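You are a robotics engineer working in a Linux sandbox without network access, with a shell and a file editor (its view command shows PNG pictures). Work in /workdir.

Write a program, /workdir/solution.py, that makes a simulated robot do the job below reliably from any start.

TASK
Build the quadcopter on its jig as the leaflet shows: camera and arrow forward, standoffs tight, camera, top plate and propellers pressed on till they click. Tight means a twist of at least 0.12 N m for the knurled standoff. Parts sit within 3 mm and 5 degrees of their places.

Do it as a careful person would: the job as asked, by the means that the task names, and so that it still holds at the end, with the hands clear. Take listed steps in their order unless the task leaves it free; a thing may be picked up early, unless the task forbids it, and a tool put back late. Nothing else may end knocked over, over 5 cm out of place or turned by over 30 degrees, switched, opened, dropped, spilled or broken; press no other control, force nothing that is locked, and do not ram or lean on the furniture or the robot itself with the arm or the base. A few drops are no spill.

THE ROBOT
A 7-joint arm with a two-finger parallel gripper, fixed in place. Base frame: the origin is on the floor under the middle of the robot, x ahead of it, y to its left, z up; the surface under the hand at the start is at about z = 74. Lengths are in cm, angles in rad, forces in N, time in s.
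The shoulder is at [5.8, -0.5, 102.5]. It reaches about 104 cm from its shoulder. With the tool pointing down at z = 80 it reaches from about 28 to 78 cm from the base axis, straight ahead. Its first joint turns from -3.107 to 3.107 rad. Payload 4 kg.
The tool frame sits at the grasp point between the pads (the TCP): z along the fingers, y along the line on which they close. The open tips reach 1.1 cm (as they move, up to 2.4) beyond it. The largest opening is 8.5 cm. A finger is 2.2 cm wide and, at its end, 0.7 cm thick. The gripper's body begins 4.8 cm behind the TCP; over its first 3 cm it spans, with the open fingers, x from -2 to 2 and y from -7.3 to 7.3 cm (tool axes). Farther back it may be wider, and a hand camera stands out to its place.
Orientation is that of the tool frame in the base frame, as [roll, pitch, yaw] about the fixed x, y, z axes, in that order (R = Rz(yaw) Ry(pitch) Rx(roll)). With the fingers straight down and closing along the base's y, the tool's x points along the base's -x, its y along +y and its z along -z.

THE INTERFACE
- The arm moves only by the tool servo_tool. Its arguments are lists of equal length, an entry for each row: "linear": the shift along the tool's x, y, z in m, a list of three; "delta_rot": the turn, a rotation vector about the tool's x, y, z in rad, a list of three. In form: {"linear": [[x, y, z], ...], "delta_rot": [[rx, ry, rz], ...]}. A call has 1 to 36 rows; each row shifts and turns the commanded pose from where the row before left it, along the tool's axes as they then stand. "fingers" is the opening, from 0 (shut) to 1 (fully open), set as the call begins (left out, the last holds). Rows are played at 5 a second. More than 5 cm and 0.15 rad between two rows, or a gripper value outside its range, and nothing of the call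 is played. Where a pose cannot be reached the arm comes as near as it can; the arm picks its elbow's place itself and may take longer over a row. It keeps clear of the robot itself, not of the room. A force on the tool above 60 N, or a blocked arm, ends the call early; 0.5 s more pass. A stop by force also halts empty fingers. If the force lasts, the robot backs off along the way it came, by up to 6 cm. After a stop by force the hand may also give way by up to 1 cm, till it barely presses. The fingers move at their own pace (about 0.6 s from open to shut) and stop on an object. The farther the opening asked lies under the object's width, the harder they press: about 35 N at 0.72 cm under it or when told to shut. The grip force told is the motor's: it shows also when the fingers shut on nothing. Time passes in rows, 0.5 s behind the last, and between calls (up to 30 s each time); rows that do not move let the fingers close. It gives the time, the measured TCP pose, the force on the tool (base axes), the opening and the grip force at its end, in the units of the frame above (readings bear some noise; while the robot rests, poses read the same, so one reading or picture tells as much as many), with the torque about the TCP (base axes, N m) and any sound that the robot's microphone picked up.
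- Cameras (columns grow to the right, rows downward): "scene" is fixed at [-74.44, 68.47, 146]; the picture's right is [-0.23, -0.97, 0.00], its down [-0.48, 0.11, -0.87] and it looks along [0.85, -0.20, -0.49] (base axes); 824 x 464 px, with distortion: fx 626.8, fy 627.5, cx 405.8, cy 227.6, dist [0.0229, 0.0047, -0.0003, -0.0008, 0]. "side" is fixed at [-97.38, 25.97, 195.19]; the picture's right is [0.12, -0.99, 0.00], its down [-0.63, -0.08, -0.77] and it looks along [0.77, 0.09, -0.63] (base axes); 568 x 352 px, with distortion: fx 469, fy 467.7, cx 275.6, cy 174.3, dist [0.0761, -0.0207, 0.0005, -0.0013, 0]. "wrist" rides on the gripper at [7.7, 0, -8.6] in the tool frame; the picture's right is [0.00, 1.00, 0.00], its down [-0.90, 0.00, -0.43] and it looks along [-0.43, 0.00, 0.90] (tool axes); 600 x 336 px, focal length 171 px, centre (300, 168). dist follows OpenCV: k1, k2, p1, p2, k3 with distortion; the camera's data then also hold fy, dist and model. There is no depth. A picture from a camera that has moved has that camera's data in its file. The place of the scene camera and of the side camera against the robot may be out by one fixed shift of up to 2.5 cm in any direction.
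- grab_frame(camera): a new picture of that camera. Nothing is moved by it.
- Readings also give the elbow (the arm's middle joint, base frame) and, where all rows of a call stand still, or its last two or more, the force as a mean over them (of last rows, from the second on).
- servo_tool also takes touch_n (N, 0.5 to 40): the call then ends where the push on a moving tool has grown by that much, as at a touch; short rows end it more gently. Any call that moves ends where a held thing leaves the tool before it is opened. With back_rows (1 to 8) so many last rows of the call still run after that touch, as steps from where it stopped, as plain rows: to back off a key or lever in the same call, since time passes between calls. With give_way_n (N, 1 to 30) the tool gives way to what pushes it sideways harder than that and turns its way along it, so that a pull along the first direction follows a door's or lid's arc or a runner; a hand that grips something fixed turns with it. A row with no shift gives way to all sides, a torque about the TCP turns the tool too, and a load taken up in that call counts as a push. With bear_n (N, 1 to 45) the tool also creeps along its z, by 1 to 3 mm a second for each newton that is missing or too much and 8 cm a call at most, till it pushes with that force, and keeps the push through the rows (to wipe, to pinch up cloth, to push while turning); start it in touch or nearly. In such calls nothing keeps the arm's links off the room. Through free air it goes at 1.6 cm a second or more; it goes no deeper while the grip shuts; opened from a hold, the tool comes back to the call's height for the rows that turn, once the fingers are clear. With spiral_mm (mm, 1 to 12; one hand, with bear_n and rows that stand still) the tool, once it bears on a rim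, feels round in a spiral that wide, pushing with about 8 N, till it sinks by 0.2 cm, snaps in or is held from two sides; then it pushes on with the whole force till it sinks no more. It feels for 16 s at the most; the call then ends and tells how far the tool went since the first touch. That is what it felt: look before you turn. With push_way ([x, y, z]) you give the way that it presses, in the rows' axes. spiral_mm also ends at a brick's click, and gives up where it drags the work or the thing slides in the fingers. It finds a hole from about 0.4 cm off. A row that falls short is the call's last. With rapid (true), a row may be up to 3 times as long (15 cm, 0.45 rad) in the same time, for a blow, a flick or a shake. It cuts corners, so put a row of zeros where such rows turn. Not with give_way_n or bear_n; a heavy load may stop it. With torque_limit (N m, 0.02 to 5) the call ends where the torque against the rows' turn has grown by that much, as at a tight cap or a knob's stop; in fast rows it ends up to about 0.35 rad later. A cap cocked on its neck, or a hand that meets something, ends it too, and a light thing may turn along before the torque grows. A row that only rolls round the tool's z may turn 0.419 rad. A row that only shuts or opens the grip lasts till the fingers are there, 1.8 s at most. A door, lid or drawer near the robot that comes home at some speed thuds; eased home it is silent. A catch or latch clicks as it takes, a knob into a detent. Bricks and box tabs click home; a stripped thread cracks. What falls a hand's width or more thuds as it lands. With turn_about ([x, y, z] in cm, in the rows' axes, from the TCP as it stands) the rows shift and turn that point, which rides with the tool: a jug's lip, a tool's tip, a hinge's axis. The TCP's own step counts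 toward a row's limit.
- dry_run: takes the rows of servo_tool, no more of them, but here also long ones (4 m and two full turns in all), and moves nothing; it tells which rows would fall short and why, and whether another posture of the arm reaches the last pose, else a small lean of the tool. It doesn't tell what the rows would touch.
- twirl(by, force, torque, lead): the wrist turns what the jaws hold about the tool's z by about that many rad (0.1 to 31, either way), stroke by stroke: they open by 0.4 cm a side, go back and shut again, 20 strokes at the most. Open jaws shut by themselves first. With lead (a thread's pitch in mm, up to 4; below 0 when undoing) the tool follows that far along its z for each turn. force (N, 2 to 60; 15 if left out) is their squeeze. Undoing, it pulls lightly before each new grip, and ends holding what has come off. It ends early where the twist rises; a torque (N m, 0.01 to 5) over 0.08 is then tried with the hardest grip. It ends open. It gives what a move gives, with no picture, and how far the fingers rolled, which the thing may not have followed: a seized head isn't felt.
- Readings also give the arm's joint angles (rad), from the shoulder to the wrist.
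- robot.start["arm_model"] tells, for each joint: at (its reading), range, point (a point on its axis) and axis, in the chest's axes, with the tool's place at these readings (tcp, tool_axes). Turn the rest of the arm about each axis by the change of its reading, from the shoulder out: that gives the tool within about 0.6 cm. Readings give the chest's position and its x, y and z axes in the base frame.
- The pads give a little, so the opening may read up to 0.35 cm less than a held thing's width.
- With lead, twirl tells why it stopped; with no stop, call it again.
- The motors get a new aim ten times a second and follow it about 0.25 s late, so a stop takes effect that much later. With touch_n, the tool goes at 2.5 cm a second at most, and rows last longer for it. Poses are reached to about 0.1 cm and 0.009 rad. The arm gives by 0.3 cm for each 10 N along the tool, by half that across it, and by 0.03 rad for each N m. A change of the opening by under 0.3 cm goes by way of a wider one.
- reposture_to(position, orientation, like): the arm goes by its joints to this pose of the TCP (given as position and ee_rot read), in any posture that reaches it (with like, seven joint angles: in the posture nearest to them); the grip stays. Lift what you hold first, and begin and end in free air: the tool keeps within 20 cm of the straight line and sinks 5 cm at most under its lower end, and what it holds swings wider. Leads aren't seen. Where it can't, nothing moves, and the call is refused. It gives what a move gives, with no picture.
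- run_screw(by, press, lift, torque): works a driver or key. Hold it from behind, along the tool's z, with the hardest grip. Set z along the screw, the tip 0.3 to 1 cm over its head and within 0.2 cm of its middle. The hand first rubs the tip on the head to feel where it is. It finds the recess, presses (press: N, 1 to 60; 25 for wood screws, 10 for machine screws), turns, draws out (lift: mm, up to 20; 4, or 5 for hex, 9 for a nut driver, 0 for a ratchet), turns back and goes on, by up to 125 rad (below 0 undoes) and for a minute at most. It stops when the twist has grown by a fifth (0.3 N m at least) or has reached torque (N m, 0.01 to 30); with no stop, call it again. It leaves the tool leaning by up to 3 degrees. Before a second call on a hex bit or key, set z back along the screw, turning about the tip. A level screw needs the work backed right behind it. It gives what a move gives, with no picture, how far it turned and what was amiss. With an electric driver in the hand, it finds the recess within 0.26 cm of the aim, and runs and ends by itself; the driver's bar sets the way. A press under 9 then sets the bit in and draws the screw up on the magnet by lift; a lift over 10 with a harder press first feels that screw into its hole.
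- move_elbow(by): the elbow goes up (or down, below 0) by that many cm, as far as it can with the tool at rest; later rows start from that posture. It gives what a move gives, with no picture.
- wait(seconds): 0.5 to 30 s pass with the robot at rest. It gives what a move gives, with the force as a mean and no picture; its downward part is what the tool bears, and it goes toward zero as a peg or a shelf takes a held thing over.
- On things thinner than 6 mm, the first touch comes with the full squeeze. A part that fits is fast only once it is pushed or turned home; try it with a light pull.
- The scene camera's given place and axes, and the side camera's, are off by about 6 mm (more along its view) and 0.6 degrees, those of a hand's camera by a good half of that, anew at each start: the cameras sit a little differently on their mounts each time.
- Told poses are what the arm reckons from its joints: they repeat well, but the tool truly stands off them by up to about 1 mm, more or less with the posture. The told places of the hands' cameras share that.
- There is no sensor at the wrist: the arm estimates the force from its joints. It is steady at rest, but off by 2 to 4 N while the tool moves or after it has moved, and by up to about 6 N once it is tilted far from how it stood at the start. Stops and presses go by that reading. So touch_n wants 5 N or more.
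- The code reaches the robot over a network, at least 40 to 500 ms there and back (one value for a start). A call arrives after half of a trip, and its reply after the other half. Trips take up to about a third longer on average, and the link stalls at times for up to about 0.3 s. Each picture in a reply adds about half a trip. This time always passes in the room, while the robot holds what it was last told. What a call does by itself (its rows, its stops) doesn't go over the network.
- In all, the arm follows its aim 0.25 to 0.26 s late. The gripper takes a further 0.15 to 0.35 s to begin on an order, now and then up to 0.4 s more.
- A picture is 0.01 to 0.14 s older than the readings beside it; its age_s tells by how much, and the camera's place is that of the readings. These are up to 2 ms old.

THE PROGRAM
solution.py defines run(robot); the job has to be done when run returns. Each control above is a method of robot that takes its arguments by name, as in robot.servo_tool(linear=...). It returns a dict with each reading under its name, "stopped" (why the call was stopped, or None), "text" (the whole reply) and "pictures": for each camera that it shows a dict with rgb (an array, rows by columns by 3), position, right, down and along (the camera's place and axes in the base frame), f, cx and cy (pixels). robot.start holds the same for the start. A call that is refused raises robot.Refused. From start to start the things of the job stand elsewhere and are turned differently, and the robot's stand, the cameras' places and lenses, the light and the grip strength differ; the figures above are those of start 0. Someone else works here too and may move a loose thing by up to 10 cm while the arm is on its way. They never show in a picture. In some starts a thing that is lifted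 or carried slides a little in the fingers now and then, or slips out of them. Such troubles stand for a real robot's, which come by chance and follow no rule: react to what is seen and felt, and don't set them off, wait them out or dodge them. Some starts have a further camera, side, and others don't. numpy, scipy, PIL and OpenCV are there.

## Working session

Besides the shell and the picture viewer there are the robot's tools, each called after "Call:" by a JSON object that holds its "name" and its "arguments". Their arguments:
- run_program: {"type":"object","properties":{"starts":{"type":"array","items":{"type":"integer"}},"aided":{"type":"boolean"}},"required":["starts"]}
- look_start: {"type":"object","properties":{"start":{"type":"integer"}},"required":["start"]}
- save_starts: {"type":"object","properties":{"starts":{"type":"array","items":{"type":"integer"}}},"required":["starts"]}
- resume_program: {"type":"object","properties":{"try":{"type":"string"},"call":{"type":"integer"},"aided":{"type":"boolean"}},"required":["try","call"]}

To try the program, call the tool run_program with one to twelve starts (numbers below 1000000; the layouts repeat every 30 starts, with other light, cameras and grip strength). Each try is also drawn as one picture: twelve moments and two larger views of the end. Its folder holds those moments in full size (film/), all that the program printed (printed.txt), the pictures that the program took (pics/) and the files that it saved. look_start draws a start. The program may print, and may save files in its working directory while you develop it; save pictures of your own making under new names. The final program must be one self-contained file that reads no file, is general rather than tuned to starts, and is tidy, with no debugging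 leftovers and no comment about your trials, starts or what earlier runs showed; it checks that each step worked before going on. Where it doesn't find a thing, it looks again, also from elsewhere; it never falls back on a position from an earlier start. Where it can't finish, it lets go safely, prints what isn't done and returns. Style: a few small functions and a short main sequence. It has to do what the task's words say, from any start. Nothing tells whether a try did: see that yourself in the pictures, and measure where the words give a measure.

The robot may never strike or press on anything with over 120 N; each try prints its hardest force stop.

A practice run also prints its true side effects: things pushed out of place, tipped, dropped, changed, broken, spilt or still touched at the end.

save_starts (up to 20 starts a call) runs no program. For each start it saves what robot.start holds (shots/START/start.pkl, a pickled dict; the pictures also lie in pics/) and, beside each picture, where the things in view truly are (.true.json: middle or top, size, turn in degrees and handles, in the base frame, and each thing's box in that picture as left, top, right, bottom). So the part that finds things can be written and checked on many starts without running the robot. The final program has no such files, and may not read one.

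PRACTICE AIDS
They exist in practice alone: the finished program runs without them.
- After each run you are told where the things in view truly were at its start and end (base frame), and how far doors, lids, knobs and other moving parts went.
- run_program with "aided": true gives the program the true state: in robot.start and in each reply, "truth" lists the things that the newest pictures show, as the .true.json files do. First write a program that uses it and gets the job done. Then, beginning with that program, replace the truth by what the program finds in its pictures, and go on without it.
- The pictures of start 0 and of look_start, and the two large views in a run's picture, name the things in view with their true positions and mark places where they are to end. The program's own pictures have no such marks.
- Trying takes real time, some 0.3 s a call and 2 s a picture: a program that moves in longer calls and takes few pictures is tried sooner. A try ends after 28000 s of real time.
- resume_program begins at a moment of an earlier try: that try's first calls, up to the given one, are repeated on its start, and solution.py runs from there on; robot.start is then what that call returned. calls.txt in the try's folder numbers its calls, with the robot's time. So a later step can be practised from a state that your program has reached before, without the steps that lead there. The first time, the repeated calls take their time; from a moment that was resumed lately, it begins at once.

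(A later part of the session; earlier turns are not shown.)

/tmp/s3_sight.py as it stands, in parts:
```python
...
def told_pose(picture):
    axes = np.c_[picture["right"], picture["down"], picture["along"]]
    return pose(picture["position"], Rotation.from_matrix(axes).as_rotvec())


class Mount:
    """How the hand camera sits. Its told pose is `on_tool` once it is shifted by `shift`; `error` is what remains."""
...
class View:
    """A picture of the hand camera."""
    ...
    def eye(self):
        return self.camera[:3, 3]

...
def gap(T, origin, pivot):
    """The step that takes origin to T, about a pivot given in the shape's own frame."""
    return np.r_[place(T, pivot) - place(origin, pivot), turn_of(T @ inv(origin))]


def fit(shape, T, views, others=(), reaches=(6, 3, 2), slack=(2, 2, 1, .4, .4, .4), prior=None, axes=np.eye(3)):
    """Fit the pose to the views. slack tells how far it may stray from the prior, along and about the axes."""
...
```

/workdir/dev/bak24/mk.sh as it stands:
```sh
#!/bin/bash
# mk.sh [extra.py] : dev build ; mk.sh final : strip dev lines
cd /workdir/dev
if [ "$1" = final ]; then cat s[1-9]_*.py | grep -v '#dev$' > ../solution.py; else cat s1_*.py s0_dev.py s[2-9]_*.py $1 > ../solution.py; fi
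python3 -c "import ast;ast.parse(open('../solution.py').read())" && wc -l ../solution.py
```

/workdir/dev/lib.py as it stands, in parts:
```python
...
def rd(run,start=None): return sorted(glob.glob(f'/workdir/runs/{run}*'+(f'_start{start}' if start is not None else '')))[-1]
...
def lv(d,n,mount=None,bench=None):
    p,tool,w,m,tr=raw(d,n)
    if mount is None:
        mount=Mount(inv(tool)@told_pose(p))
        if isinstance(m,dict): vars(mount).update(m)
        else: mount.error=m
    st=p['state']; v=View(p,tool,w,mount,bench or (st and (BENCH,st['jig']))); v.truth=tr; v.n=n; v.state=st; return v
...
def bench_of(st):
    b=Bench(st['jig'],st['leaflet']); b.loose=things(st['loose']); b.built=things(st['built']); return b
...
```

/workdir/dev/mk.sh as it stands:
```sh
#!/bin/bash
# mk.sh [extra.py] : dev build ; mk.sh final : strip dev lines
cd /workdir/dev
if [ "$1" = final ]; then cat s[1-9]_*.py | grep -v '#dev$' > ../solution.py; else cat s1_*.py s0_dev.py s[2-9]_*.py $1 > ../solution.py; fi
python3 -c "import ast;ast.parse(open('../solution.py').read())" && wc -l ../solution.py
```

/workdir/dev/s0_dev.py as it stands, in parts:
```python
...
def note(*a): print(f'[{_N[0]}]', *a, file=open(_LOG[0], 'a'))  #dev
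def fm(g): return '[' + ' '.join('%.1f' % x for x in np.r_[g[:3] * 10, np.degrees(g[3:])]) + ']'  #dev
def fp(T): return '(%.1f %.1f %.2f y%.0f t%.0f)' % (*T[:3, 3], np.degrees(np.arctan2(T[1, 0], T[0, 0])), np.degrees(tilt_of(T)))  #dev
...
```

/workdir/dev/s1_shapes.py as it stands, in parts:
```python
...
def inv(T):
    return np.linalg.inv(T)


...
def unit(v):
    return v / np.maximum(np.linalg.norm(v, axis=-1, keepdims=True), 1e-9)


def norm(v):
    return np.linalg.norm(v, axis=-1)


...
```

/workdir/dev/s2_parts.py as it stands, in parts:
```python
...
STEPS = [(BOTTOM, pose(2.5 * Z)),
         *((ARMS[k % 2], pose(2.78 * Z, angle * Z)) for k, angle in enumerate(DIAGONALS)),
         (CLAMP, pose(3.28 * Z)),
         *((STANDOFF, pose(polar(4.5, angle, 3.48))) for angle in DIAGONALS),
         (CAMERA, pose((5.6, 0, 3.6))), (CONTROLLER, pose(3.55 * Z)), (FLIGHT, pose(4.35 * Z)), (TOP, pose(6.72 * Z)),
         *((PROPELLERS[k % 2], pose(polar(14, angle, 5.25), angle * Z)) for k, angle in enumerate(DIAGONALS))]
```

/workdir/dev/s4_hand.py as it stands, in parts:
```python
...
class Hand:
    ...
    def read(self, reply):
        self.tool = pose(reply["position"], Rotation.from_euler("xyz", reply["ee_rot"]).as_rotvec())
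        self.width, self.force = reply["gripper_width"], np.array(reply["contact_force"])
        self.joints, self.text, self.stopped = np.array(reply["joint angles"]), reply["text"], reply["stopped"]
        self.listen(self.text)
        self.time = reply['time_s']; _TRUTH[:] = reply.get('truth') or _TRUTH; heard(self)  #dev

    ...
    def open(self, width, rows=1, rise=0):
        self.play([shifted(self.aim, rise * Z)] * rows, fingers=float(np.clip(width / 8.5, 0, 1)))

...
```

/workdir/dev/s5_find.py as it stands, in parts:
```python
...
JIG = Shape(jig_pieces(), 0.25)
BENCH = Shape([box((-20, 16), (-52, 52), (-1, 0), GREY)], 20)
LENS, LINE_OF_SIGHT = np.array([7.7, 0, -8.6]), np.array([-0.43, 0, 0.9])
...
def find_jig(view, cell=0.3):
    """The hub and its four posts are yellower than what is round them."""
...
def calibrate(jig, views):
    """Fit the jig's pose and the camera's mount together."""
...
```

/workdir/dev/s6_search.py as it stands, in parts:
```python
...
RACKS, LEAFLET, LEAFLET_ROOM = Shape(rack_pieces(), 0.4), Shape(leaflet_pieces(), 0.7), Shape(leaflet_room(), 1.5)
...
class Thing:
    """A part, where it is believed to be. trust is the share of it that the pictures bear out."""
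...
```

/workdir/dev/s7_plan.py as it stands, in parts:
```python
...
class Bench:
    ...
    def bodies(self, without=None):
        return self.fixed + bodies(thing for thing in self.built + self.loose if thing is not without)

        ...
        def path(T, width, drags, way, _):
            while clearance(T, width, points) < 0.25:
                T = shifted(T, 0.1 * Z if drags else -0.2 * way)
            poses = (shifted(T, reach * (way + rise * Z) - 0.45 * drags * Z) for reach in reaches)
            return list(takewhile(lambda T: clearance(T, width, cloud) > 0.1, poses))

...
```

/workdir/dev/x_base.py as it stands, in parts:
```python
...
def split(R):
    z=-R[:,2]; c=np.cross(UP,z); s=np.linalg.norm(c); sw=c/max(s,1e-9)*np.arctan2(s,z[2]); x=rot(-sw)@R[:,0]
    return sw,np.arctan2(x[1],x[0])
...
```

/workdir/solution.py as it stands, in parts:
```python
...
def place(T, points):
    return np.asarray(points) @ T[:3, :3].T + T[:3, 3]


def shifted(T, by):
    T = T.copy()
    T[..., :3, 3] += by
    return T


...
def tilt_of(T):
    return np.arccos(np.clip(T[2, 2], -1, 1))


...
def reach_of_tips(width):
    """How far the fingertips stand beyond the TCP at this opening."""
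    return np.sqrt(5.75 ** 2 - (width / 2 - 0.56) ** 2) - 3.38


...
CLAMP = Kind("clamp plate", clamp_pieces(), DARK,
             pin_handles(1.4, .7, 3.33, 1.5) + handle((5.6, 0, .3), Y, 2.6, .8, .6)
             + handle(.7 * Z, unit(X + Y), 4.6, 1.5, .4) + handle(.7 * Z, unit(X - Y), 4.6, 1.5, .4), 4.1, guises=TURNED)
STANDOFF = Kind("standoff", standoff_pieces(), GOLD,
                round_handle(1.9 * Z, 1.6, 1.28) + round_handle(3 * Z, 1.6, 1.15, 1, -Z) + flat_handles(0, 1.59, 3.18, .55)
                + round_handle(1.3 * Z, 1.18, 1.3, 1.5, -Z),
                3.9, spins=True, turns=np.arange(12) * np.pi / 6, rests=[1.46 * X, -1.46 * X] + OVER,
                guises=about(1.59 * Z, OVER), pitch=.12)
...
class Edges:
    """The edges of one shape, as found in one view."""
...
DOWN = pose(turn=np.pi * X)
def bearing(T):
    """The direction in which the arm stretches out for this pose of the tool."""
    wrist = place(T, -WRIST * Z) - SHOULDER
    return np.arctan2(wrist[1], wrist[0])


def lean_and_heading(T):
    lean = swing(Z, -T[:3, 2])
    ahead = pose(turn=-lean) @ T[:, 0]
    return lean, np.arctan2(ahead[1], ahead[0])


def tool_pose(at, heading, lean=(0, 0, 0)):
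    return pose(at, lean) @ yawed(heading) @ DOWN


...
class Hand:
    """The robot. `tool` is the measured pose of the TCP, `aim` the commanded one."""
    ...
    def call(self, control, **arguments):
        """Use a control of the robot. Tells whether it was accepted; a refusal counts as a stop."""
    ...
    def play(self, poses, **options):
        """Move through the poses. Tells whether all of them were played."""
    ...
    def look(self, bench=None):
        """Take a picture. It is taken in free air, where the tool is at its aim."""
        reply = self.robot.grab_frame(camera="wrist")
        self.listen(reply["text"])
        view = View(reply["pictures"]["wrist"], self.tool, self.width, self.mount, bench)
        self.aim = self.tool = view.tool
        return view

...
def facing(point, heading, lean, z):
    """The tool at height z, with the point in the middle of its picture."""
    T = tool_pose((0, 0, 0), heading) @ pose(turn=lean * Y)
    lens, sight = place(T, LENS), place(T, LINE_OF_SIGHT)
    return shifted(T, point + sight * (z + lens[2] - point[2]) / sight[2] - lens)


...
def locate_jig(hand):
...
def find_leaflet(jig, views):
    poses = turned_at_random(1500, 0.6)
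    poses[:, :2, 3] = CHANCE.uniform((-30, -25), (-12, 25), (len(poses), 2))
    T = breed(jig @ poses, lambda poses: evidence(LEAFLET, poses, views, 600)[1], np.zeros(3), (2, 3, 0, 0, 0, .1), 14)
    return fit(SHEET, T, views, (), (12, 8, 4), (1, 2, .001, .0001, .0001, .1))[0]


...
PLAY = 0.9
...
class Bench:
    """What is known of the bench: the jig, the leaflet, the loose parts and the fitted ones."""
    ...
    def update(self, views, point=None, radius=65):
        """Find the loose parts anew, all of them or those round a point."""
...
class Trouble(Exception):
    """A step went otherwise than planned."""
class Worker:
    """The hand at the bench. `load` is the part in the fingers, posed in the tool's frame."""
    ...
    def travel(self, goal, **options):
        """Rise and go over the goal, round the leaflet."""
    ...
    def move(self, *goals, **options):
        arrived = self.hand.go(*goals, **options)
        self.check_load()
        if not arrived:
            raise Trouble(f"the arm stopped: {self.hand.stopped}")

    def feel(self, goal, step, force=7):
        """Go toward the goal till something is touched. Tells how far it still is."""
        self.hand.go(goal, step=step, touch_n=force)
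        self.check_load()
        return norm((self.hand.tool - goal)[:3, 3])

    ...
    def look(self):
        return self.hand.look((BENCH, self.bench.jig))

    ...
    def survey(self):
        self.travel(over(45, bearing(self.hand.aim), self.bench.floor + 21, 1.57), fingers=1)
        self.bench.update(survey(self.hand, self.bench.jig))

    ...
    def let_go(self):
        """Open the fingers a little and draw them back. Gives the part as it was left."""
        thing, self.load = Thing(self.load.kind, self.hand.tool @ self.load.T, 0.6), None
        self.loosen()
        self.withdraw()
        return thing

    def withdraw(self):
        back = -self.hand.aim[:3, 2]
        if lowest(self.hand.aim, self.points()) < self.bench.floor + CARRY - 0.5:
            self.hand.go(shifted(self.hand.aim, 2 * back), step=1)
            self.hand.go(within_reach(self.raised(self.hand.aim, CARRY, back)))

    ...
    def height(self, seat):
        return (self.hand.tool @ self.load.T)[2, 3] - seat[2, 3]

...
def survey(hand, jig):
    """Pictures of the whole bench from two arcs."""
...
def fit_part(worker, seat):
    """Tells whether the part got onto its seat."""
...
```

```bash
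cd /workdir; cat runs/037_start74/pics/767_wrist.json | tr -d '\n ' | cut -c1-600; echo; ls runs/037_start74/pics/*wrist.png | tail -45 | xargs -n1 basename | tr '\n' ' '; cat > dev/meas.py <<'EOF'
from lib import *
import lib
lib.note=lambda *a:0
from PIL import Image
def load(d):
    out=[]
    for f in sorted(glob.glob(d+'/pics/*_wrist.png'),key=lambda f:int(os.path.basename(f).split('_')[0])):
        p=json.load(open(f[:-4]+'.json')); p['file']=f; out.append(p)
    return out
def view(p,mount,bench=None,w=8.5):
    p=dict(p); p['rgb']=np.array(Image.open(p['file']).convert('RGB'))
    return View(p,told_pose(p)@inv(mount.on_tool),w,mount,bench)
def setup(d):
    P=load(d); T0=told_pose(P[0])
    on=np.eye(4); on[:3,:3]=np.c_[[0,1,0],unit(np.array([-.9,0,-.43])),unit(np.array([-.43,0,.9]))]; on[:3,3]=LENS
    m=Mount(on); v=[view(P[1],m)]; jig=find_jig(v[0])
    v+=[view(p,m,(BENCH,jig)) for p in P[2:8]]
    jig,share=calibrate(jig,v); return P,m,jig,share
if __name__=='__main__':
  for s in sys.argv[2:]:
    d=rd(sys.argv[1],s); P,m,jig,share=setup(d); print(s,fp(jig),round(share,2))
    air=[Thing(k,jig@T) for k,T in STEPS]; fixed=[(JIG,jig),(RACKS,jig)]
    V=[(int(os.path.basename(p['file'])[:-10]),p) for p in P[-70:]]
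    for k in range(4):
        arm,prop=air[1+k],air[14+k]; row=[]
        for n,p in V:
            C=told_pose(p)
            if norm((C[:3,3]-prop.middle)[:2])>14 or C[2,3]>101: continue
            v=view(p,m,(BENCH,jig))
            T,sh=fit(arm.shape,arm.T,[v],fixed+bodies(t for t in air[:14] if t is not arm),(4,3,2),(.05,.05,.01,1e-4,1e-4,.05))
            g=gap(T,arm.T,14*X); tang=np.cross(Z,arm.T[:3,0])
            if sh>.45: row.append('%d:%.1f'%(n,g[:3]@tang*10))
        print('  ',k,' '.join(row))
EOF
cd dev; OMP_NUM_THREADS=1 python3 meas.py 037 74 71 73
```

```text
{"position":[47.09,4.48,94.54],"right":[-0.706,-0.7082,0.0015],"down":[-0.6389,0.6378,0.43],"along":[-0.3055,0.3027,-0.9029],"f":170.9,"cx":300.0,"cy":168.0,"age_s":0.027}

619_wrist.png 626_wrist.png 628_wrist.png 630_wrist.png 632_wrist.png 634_wrist.png 636_wrist.png 638_wrist.png 641_wrist.png 648_wrist.png 651_wrist.png 659_wrist.png 661_wrist.png 663_wrist.png 665_wrist.png 667_wrist.png 669_wrist.png 671_wrist.png 675_wrist.png 682_wrist.png 685_wrist.png 694_wrist.png 696_wrist.png 698_wrist.png 700_wrist.png 702_wrist.png 704_wrist.png 706_wrist.png 709_wrist.png 716_wrist.png 719_wrist.png 727_wrist.png 729_wrist.png 731_wrist.png 733_wrist.png 735_wrist.png 738_wrist.png 740_wrist.png 742_wrist.png 744_wrist.png 746_wrist.png 749_wrist.png 756_wrist.png 759_wrist.png 767_wrist.png 74 (51.7 -0.0 74.04 y-180 t0) 0.81
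   0 540:4.2 542:4.4 548:4.6 550:4.1 553:3.6 560:3.7 628:4.3 630:4.0 632:3.9 636:4.1 648:4.3 651:4.0 659:2.3 704:2.4
   1 538:4.2 540:2.3 550:3.5 563:3.8 573:4.0 592:4.1 599:4.1 661:1.3 663:1.5 665:1.4 685:1.6 694:1.4 696:1.3
   2 527:0.1 538:-0.1 544:-0.6 563:-0.3 573:-0.8 592:-0.8 599:-0.8 619:-0.8 626:-0.9 665:-2.5 696:-2.7 698:-3.2 700:-2.9 727:-0.8 729:-0.8 731:-0.6 733:-0.8 735:-0.7
   3 542:4.7 544:4.7 619:4.5 626:4.3 634:3.9 636:3.3 638:3.9 641:3.1 648:3.6 667:2.7 669:2.9 682:2.4 735:4.1 738:4.1 740:4.0 759:4.0 767:2.9
71 (47.3 40.0 74.08 y-135 t0) 0.69
   0 594:0.5 600:-0.2 607:-0.1 647:0.7 678:0.8 680:1.0 682:0.7 701:0.7 708:0.4 710:0.2 712:0.7 714:0.7 722:0.5 724:1.0
   1 596:-1.6 610:-1.7 617:-1.5 636:-1.6 643:-1.4 645:-1.3 678:-1.8 710:-1.6 716:-1.0 718:-1.6 720:-1.2 749:-1.5 751:-1.1 753:-1.8 755:-1.5 757:-1.8
   2 610:-0.8 617:-0.9 636:-0.7 643:-1.0 649:-0.8 669:-0.5 676:-0.6 720:-0.8 757:-0.6 759:-0.4 761:-0.7 788:-0.2 790:-0.4
   3 647:0.9 669:0.6 676:0.7 714:0.5 722:1.0 726:1.6 790:0.3 792:1.3 794:1.4 814:1.6 822:1.2
73 (51.8 -0.1 74.00 y-180 t0) 0.84
   0 550:0.8 553:0.4 560:0.6 575:0.8 580:0.6 622:0.8 630:0.9 652:0.7 654:0.6 656:1.1 662:0.8 676:0.9 684:0.5 686:0.6 688:0.8 690:0.6
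   1 550:-0.6 563:-0.7 571:-0.4 590:-0.5 597:-0.6 620:-0.6 652:-0.4 686:-0.1 692:-0.4 694:-0.4 696:-0.5 715:-0.4 723:-0.1 735:-0.4
   2 563:-2.9 571:-3.1 590:-3.1 597:-2.9 643:-2.8 650:-2.8 696:-2.8 725:-2.6 727:-2.8 729:-2.9 758:-2.9 760:-2.9
   3 643:0.9 650:1.1 690:0.9 698:1.1 700:0.8 705:0.8 712:0.8 760:1.2 762:0.9 764:1.1 783:1.2 790:0.8
```

```bash
cd /workdir/dev; cat > meas2.py <<'EOF'
from meas import *
for s in sys.argv[2:]:
    d=rd(sys.argv[1],s); P,m,jig,share=setup(d); print(s,fp(jig),round(share,2))
    air=[Thing(k,jig@T) for k,T in STEPS]; fixed=[(JIG,jig),(RACKS,jig)]
    rows=[[] for _ in range(4)]
    for p in P[23:]:
        n=int(os.path.basename(p['file'])[:-10]); C=told_pose(p); v=None
        for k in range(4):
            arm,prop=air[1+k],air[14+k]
            if norm((C[:3,3]-prop.middle)[:2])>15 or C[2,3]>101: continue
            v=v or view(p,m,(BENCH,jig))
            T,sh=fit(arm.shape,arm.T,[v],fixed+bodies(t for t in air[:14] if t is not arm),(4,3,2),(.05,.05,.01,1e-4,1e-4,.05))
            g=gap(T,arm.T,14*X); tang=np.cross(Z,arm.T[:3,0])
            if sh>.5: rows[k].append((n,g[:3]@tang*10))
    for k,r in enumerate(rows):
        out=[];last=None
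        for n,x in r:
            if last is None or abs(x-last)>.9: out.append('%d:%.1f'%(n,x)); last=x
        print('  ',k,' '.join(out))
    calls=[l.split() for l in open(d+'/calls.txt')]
    print('   twirls at calls',[c[0] for c in calls if c[-1]=='twirl'], 'pic no of call', [(c[0],int(os.path.basename(p['file'])[:-10])) for c,p in zip([c for c in calls if c[-1]=='grab_frame'],P[1:])][::25])
EOF
(OMP_NUM_THREADS=1 python3 meas2.py 037 74 73 66 67 68 69 > /tmp/m1.txt 2>&1 &  OMP_NUM_THREADS=1 python3 meas2.py 037 70 71 72 75 76 77 > /tmp/m2.txt 2>&1; wait); cat /tmp/m1.txt /tmp/m2.txt | cut -c1-330
```

```text
74 (51.7 -0.0 74.04 y-180 t0) 0.81
   0 178:0.8 350:6.4 409:4.9 553:3.6 659:2.3
   1 207:0.4 350:6.0 407:3.9 444:4.8 540:2.3 550:3.5 661:1.3
   2 262:-0.9 444:-0.0 665:-2.5 727:-0.8
   3 290:-0.2 478:4.7 636:3.3 675:2.3 735:4.1 767:2.9
   twirls at calls ['300', '301', '302', '352', '353', '354', '386', '387', '388', '414', '415', '416'] pic no of call [('3', 4), ('54', 68), ('155', 185), ('253', 292), ('348', 394), ('433', 488), ('520', 577), ('607', 665), ('684', 744)]
73 (51.8 -0.1 74.00 y-180 t0) 0.84
   0 226:1.4 507:0.4
   1 255:0.5 414:-0.6 494:2.1 505:-0.2
   2 283:0.6 382:-0.4 433:-3.0 494:-1.2 505:-3.1 531:-2.0 563:-2.9
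   3 317:-0.5 384:2.1 446:3.5 509:0.5
   twirls at calls ['326', '327', '328', '360', '361', '362', '390', '391', '392', '446', '447', '448'] pic no of call [('3', 4), ('54', 68), ('152', 181), ('249', 287), ('341', 386), ('453', 507), ('534', 590), ('618', 676), ('701', 760)]
66 (50.7 36.5 73.94 y-135 t0) 0.71
   0 221:0.4 416:-1.2 471:1.4 502:0.3 557:-3.3 602:-5.1 671:-2.4 704:-3.4 736:-0.7 761:0.7 822:-0.2
   1 277:-1.6 471:3.3 502:1.1 557:-0.8 583:-2.0 604:-0.9 617:-2.1 677:-1.2 740:0.3
   2 305:-0.1 376:0.9 418:-0.8 491:2.1 557:-1.2 583:-0.0 598:-1.0 673:-2.6 684:-1.7 742:1.4 793:0.2
   3 332:0.1 404:1.1 418:0.1 561:-2.7 684:-0.9 714:-1.9 744:0.7 763:-0.7 845:0.5
   twirls at calls ['368', '369', '370', '420', '421', '422', '448', '449', '450', '500', '501', '502'] pic no of call [('3', 4), ('54', 64), ('147', 171), ('244', 277), ('328', 366), ('429', 475), ('520', 573), ('613', 667), ('691', 746), ('770', 826)]
67 (40.1 47.2 74.01 y-135 t0) 0.78
   0 189:-0.0 314:5.2 430:3.4 463:4.4 511:3.4 587:2.3
   1 197:0.6 314:4.1 430:3.0 496:3.9 557:2.6 656:1.0
   2 226:-1.2 320:-2.3 373:3.0 487:1.3 658:-0.0
   3 254:-0.2 332:5.5 450:4.1 623:2.3 723:1.1
   twirls at calls ['272', '273', '274', '324', '325', '326', '380', '381', '382', '408', '409', '410'] pic no of call [('3', 4), ('54', 64), ('151', 175), ('249', 282), ('345', 387), ('447', 496), ('535', 585), ('611', 662)]
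68 (51.7 5.0 73.99 y180 t0) 0.88
   0 176:0.4 287:-0.7 420:1.6 457:2.8 531:1.8 545:2.9 576:1.0
   1 205:0.6 327:2.7 358:0.5 426:4.2 455:2.1 465:4.5 578:2.9 616:2.0
   2 234:-0.6 314:-1.6 378:-3.6 446:0.1 590:-0.9
   3 262:0.5 296:2.0 314:0.6 329:2.8 346:1.7 378:0.0 424:4.0 582:2.6
   twirls at calls ['280', '281', '282', '308', '309', '310', '336', '337', '338', '364', '365', '366'] pic no of call [('3', 4), ('54', 66), ('155', 183), ('257', 294), ('350', 398), ('437', 490), ('528', 582), ('605', 661)]
69 (47.2 33.0 74.04 y-135 t0) 0.84
   0 173:-0.0 385:2.1 573:3.0 601:2.1 685:0.8
   1 202:0.4 385:1.9 471:3.0 530:1.1 536:3.1 687:1.6
   2 291:0.5 588:1.6 697:-0.2 699:0.7 826:-0.4
   3 345:0.3 387:2.3 691:1.0
   twirls at calls ['336', '337', '338', '364', '365', '366', '416', '417', '418', '472', '473', '474'] pic no of call [('3', 4), ('54', 66), ('149', 176), ('255', 291), ('343', 387), ('439', 490), ('531', 585), ('621', 676), ('706', 763)]
70 (47.1 33.1 73.98 y-135 t0) 0.83
   0 175:0.9 436:-0.0 587:0.9 611:-0.2 754:1.0
   1 203:0.3 356:1.5 430:0.3 494:1.6 544:0.4 659:-0.6
   2 238:0.1 388:-1.2 430:-2.2 690:-0.8
   3 273:-0.7 339:1.8 375:2.8 434:0.6 692:2.3
   twirls at calls ['288', '289', '290', '316', '317', '318', '344', '345', '346', '372', '373', '374'] pic no of call [('3', 4), ('54', 68), ('151', 181), ('237', 275), ('337', 385), ('437', 492), ('523', 579), ('599', 657), ('685', 744)]
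71 (47.3 40.0 74.08 y-135 t0) 0.69
   0 197:0.9 396:1.9 540:0.3
   1 226:-2.7 415:0.7 428:-2.1 540:-0.2 550:-2.4 552:-1.3
   2 303:-1.3 574:-0.2
   3 330:0.0 544:1.7 669:0.6 726:1.6 790:0.3 792:1.3
   twirls at calls ['347', '348', '349', '375', '376', '377', '427', '428', '429', '430', '480', '481', '482'] pic no of call [('3', 4), ('54', 65), ('152', 178), ('244', 279), ('330', 370), ('435', 487), ('523', 578), ('597', 653), ('672', 730), ('755', 814)]
72 (43.6 36.6 74.02 y-135 t0) 0.8
   0 196:-0.2 422:1.8 464:-0.9 512:-1.8 588:0.1
   1 225:-0.8 422:0.1 433:-1.3 490:0.2 497:-2.3 499:-0.8 509:-2.5 540:-0.5 548:-1.6 551:-2.5 588:-1.4 643:-0.1
   2 253:-0.2 335:-1.2 380:1.4 406:-0.1 497:-2.5 503:-0.6 522:-1.9 673:-0.2 705:-1.2 895:0.1 912:-1.2 926:-0.0 930:-1.1 942:-0.2 958:-1.5 997:-0.5
   3 287:-1.8 335:-0.7 349:1.2 406:2.5 468:-2.2 577:-1.0 746:0.3 771:-1.3 810:0.3 814:-1.0 895:-2.0 897:-0.5 926:-1.5 928:-0.3 938:-1.3 940:-0.1 969:-1.1 999:-0.1 1069:-1.1
   twirls at calls ['302', '303', '304', '330', '331', '332', '382', '383', '384', '410', '411', '412'] pic no of call [('3', 4), ('54', 64), ('152', 178), ('243', 276), ('339', 382), ('430', 480), ('523', 574), ('597', 649), ('684', 737), ('787', 843), ('873', 930), ('974', 1033)]
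75 (47.2 40.3 74.06 y-135 t0) 0.85
   0 199:-0.0 350:2.0 383:3.3 462:0.7 473:2.3 634:0.8 750:-0.6
   1 228:0.9 350:4.1 418:2.7 486:4.0 502:4.9 516:2.9 526:4.4 636:3.3 674:1.6
   2 256:-0.0 437:-2.7 477:-0.5 682:-2.6
   3 290:0.9 352:2.8 390:4.4 447:1.7 477:3.2 640:1.5 721:0.5
   twirls at calls ['302', '303', '304', '330', '331', '332', '364', '365', '366', '416', '417', '418'] pic no of call [('3', 4), ('54', 67), ('152', 180), ('243', 280), ('339', 386), ('429', 481), ('512', 566), ('593', 648), ('670', 727)]
76 (50.9 43.8 73.97 y-135 t0) 0.78
   0 172:0.8 492:-0.7 547:0.4 553:-0.7
   1 201:-0.0 390:2.0 402:0.9 481:-0.1 525:1.0 702:2.0
   2 235:0.1 348:-0.8 411:0.5 421:2.2 481:0.6 492:1.9 739:-0.2
   3 318:-1.5 348:2.0 496:0.7 518:1.8 739:0.6
   twirls at calls ['301', '302', '303', '353', '354', '355', '381', '382', '383', '437', '438', '439'] pic no of call [('3', 4), ('54', 65), ('153', 179), ('235', 268), ('334', 375), ('442', 492), ('504', 555), ('594', 647), ('675', 729)]
77 (47.3 40.3 74.01 y-135 t0) 0.67
   0 199:-0.1
   1 228:-0.6 395:1.1 507:2.0 618:0.3 673:1.5
   2 256:0.5 637:-1.1
   3 311:-0.6 459:1.4 618:-0.7 648:0.2 896:-0.9 910:0.1
   twirls at calls ['326', '327', '328', '354', '355', '356', '557', '558', '559', '585', '586', '587'] pic no of call [('3', 4), ('54', 68), ('152', 181), ('243', 280), ('337', 382), ('437', 488), ('522', 575), ('622', 680), ('708', 767), ('784', 845)]
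```

```bash
cd /workdir/dev; cp ../solution.py /workdir/dev/final37.py
cat > x_arms.py <<'EOF'

def arm_fit(w, views):
    b = w.bench; out = []
    for k in range(4):
        arm = Thing(b.airframe[1 + k].kind, b.jig @ STEPS[1 + k][1])
        others = b.fixed + bodies(t for i, t in enumerate(b.built) if i != 1 + k) + bodies(b.loose)
        T, sh = fit(arm.shape, arm.T, views, others, (6, 4, 3, 2), (.1, .1, .01, 1e-4, 1e-4, .05))
        g = gap(T, arm.T, 14 * X); r = gap(T, arm.T, 4.5 * X); tang = np.cross(Z, arm.T[:3, 0])
        n = sum(len(Edges(arm.shape, T, v, others, 2).points) for v in views)
        out.append((g[:3] @ tang * 10, r[:3] @ tang * 10, sh, n, T))
    return out
def measure(w, tag, views=None):
    b = w.bench
    if views is None:
        views = []
        for roll in (-1.3, 0, 1.3):
            w.travel(facing(place(b.jig, 3 * Z), bearing(b.jig @ DOWN) + roll, 0.3, b.floor + 15), fingers=1); views.append(w.look())
    out = arm_fit(w, views)
    cl = b.jig @ STEPS[5][1]
    T, sh = fit(CLAMP.shape, cl, views, b.fixed + bodies(t for t in b.built if t.kind is not CLAMP), (4, 3, 2), (.1, .1, .01, 1e-4, 1e-4, .05))
    tr = [(u['name'][:3], u.get('turn_deg', u.get('turn'))) for u in _TRUTH if 'arm' in u['name'] or 'plate' in u['name'] and 'top' not in u['name']]
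    note('@', tag, ' '.join('%.1f/%.1f' % o[:2] if o[2] > .4 and o[3] > 60 else '--' for o in out), 'clamp', fm(gap(T, cl, np.zeros(3))), '%.2f' % sh, tr if len(views) > 1 else '')
    return out
def tighten(self, seat):
    hand = self.hand
    if norm((hand.tool - seat)[:2, 3]) > 0.15 or tilt_of(hand.tool @ DOWN) > 0.04 or self.height(seat) > 0.8:
        note(' recentre', (hand.tool - seat)[:2, 3].round(2), round(tilt_of(hand.tool @ DOWN), 2))
        self.load = None
        hand.open(self.grip_width + PLAY, 2)
        self.move(tool_pose(place(seat, 4.7 * Z), lean_and_heading(hand.aim)[1]), step=0.5)
        self.load = Thing(STANDOFF, inv(hand.tool) @ shifted(seat, 0.4 * Z))
    measure(self, 'held %s' % ((hand.tool - seat)[:2, 3] * 10).round(1), [self.look()])
    for i in range(12):
        hand.call(hand.robot.twirl, by=8.3, force=15, torque=0.2, lead=0.8)
        hand.aim = hand.tool; text = hand.text
        measure(self, 'tw%d %s' % (i, ((hand.tool - seat)[:3, 3] * 10).round(1)), [self.look()])
        if "rose to the torque" in text:
            return
    self.let_go()
    raise Trouble("the standoff does not get tight")
Worker.tighten = tighten
def push(w, k, T, sign):
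    hand = w.hand; tang = np.cross(Z, T[:3, 0])
    opts = [tool_pose(place(T, (14, 0, 1.1 + reach_of_tips(2.8))), np.arctan2(T[1, 0], T[0, 0]) + a) for a in (0, np.pi)]
    goal = min(opts, key=posture_cost)
    w.travel(shifted(goal, 5 * Z), fingers=4 / 8.5); w.move(shifted(goal, 3 * Z)); w.feel(goal, 0.4)
    hand.open(0, 3); hand.play([hand.aim] * 3); T0, f0, a0 = hand.tool, hand.force, hand.aim; row = []
    for i in range(1, 15):
        hand.play([shifted(a0, (i - .5) * 0.1 * sign * tang)] + [shifted(a0, i * 0.1 * sign * tang)] * 3)
        d, f = (hand.tool - T0)[:3, 3] @ tang * 10 * sign, -(hand.force - f0) @ tang * sign
        row.append('%.1f:%.0f' % (d, f))
        if abs(f) > 20 or hand.stopped or d > 8: break
    note('@ push', k, sign, 'w %.2f' % hand.width, ' '.join(row), hand.force.round(0))
    hand.play([shifted(hand.tool, -0.015 * abs(f) * sign * tang)] * 2)
    hand.open(4, 2); w.withdraw()
def run(robot):
    cv2.setNumThreads(1)
    hand = Hand(robot)
    jig, views = locate_jig(hand)
    views = views[1:] + survey(hand, jig)
    w = Worker(hand, Bench(jig, find_leaflet(jig, views)))
    w.bench.update(views)
    del views
    for number, seat in enumerate(w.bench.airframe[:10]):
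        if not fit_part(w, seat): return print('stuck', number)
        if number >= 5: out = measure(w, 'AFTER %d' % number)
    k = int(np.argmax([o[0] for o in out]))
    push(w, k, out[k][4], -1); out = measure(w, 'PUSHED')
    k = int(np.argmin([o[0] for o in out]))
    push(w, k, out[k][4], 1); out = measure(w, 'PUSHED')
EOF
./mk.sh x_arms.py; python3 - <<'EOF'
import json,glob
f=glob.glob('/workdir/shots/0/**/*wrist.true.json',recursive=True)[0]
t=json.load(open(f)); print(str(t)[:500])
EOF
cd /workdir; python3 -c "import solution" ; rm -rf __pycache__ log.txt
```

```text
2200 ../solution.py
{'time_s': 0.0, 'things': [{'name': 'studded bottom plate', 'centre': [68.4, 33.1, 77.7], 'size': [9.0, 9.0, 4.9], 'yaw': -45.0, 'tilt': 13, 'foot_top_z': [73.9, 81.5], 'box': [391, 166, 448, 217]}, {'name': 'red motor arm', 'centre': [35.2, 20.6, 75.2], 'size': [14.3, 3.2, 3.2], 'yaw': -43.0, 'tilt': 96, 'foot_top_z': [73.0, 77.3], 'box': [359, 0, 415, 53]}, {'name': 'blue motor arm', 'centre': [26.8, 53.1, 76.9], 'size': [14.3, 3.2, 3.2], 'yaw': 77.0, 'tilt': 10, 'foot_top_z': [74.4, 79.4]}, {
```

```bash
cd /workdir/dev; sed -i "s/u.get('turn_deg', u.get('turn'))/u.get('yaw')/" x_arms.py; ./mk.sh x_arms.py; cat > t.py <<'EOF'
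from lib import *
import lib, types
exec(open('x_arms.py').read(), vars(lib))
d=rd('036',56)
L=[l for l in open(d+'/log.txt') if 'twirl' in l or ' end' in l][:22]
ns=sorted({int(l[1:l.index(']')]) for l in L})[5:]
for n in ns:
    v=lv(d,n); w=types.SimpleNamespace(bench=bench_of(v.state))
    lib.measure(w,str(n),[v])
EOF
OMP_NUM_THREADS=1 python3 t.py
```

```text
2200 ../solution.py
[0] @ 84 0.2/-0.3 -- -0.1/0.0 0.3/0.5 clamp [1.0 -0.8 -0.0 -0.0 -0.0 0.1] 0.26 
[0] @ 91 0.0/-0.3 -0.5/-0.2 0.1/0.3 0.4/-0.2 clamp [0.3 0.3 0.0 -0.0 -0.0 -0.2] 0.72 
[0] @ 103 0.0/-0.3 -0.5/0.3 -- -- clamp [0.3 0.7 0.0 0.0 -0.0 -0.3] 0.71 
[0] @ 104 1.8/0.2 0.8/0.2 -2.1/-0.5 1.0/-0.7 clamp [0.4 0.2 0.0 0.0 -0.0 -0.3] 0.57 
[0] @ 110 1.9/-0.1 0.9/0.3 -- -- clamp [2.9 -0.2 -0.0 0.0 -0.0 -0.5] 0.45 
[0] @ 111 3.1/-0.0 1.2/-0.1 -1.2/0.2 2.2/0.4 clamp [0.7 -0.3 0.0 0.0 0.0 0.2] 0.59 
[0] @ 123 3.1/0.5 1.0/-0.1 -0.9/-0.2 2.6/0.5 clamp [0.5 -0.4 -0.0 -0.0 -0.0 0.1] 0.66 
[0] @ 124 3.6/0.9 1.2/0.1 -1.8/-0.7 2.2/0.2 clamp [0.8 -0.2 -0.0 -0.0 0.0 0.0] 0.61 
[0] @ 130 3.9/1.0 1.1/0.3 -1.9/-0.8 2.0/0.0 clamp [1.1 -0.1 -0.0 -0.0 -0.0 -0.0] 0.70 
```

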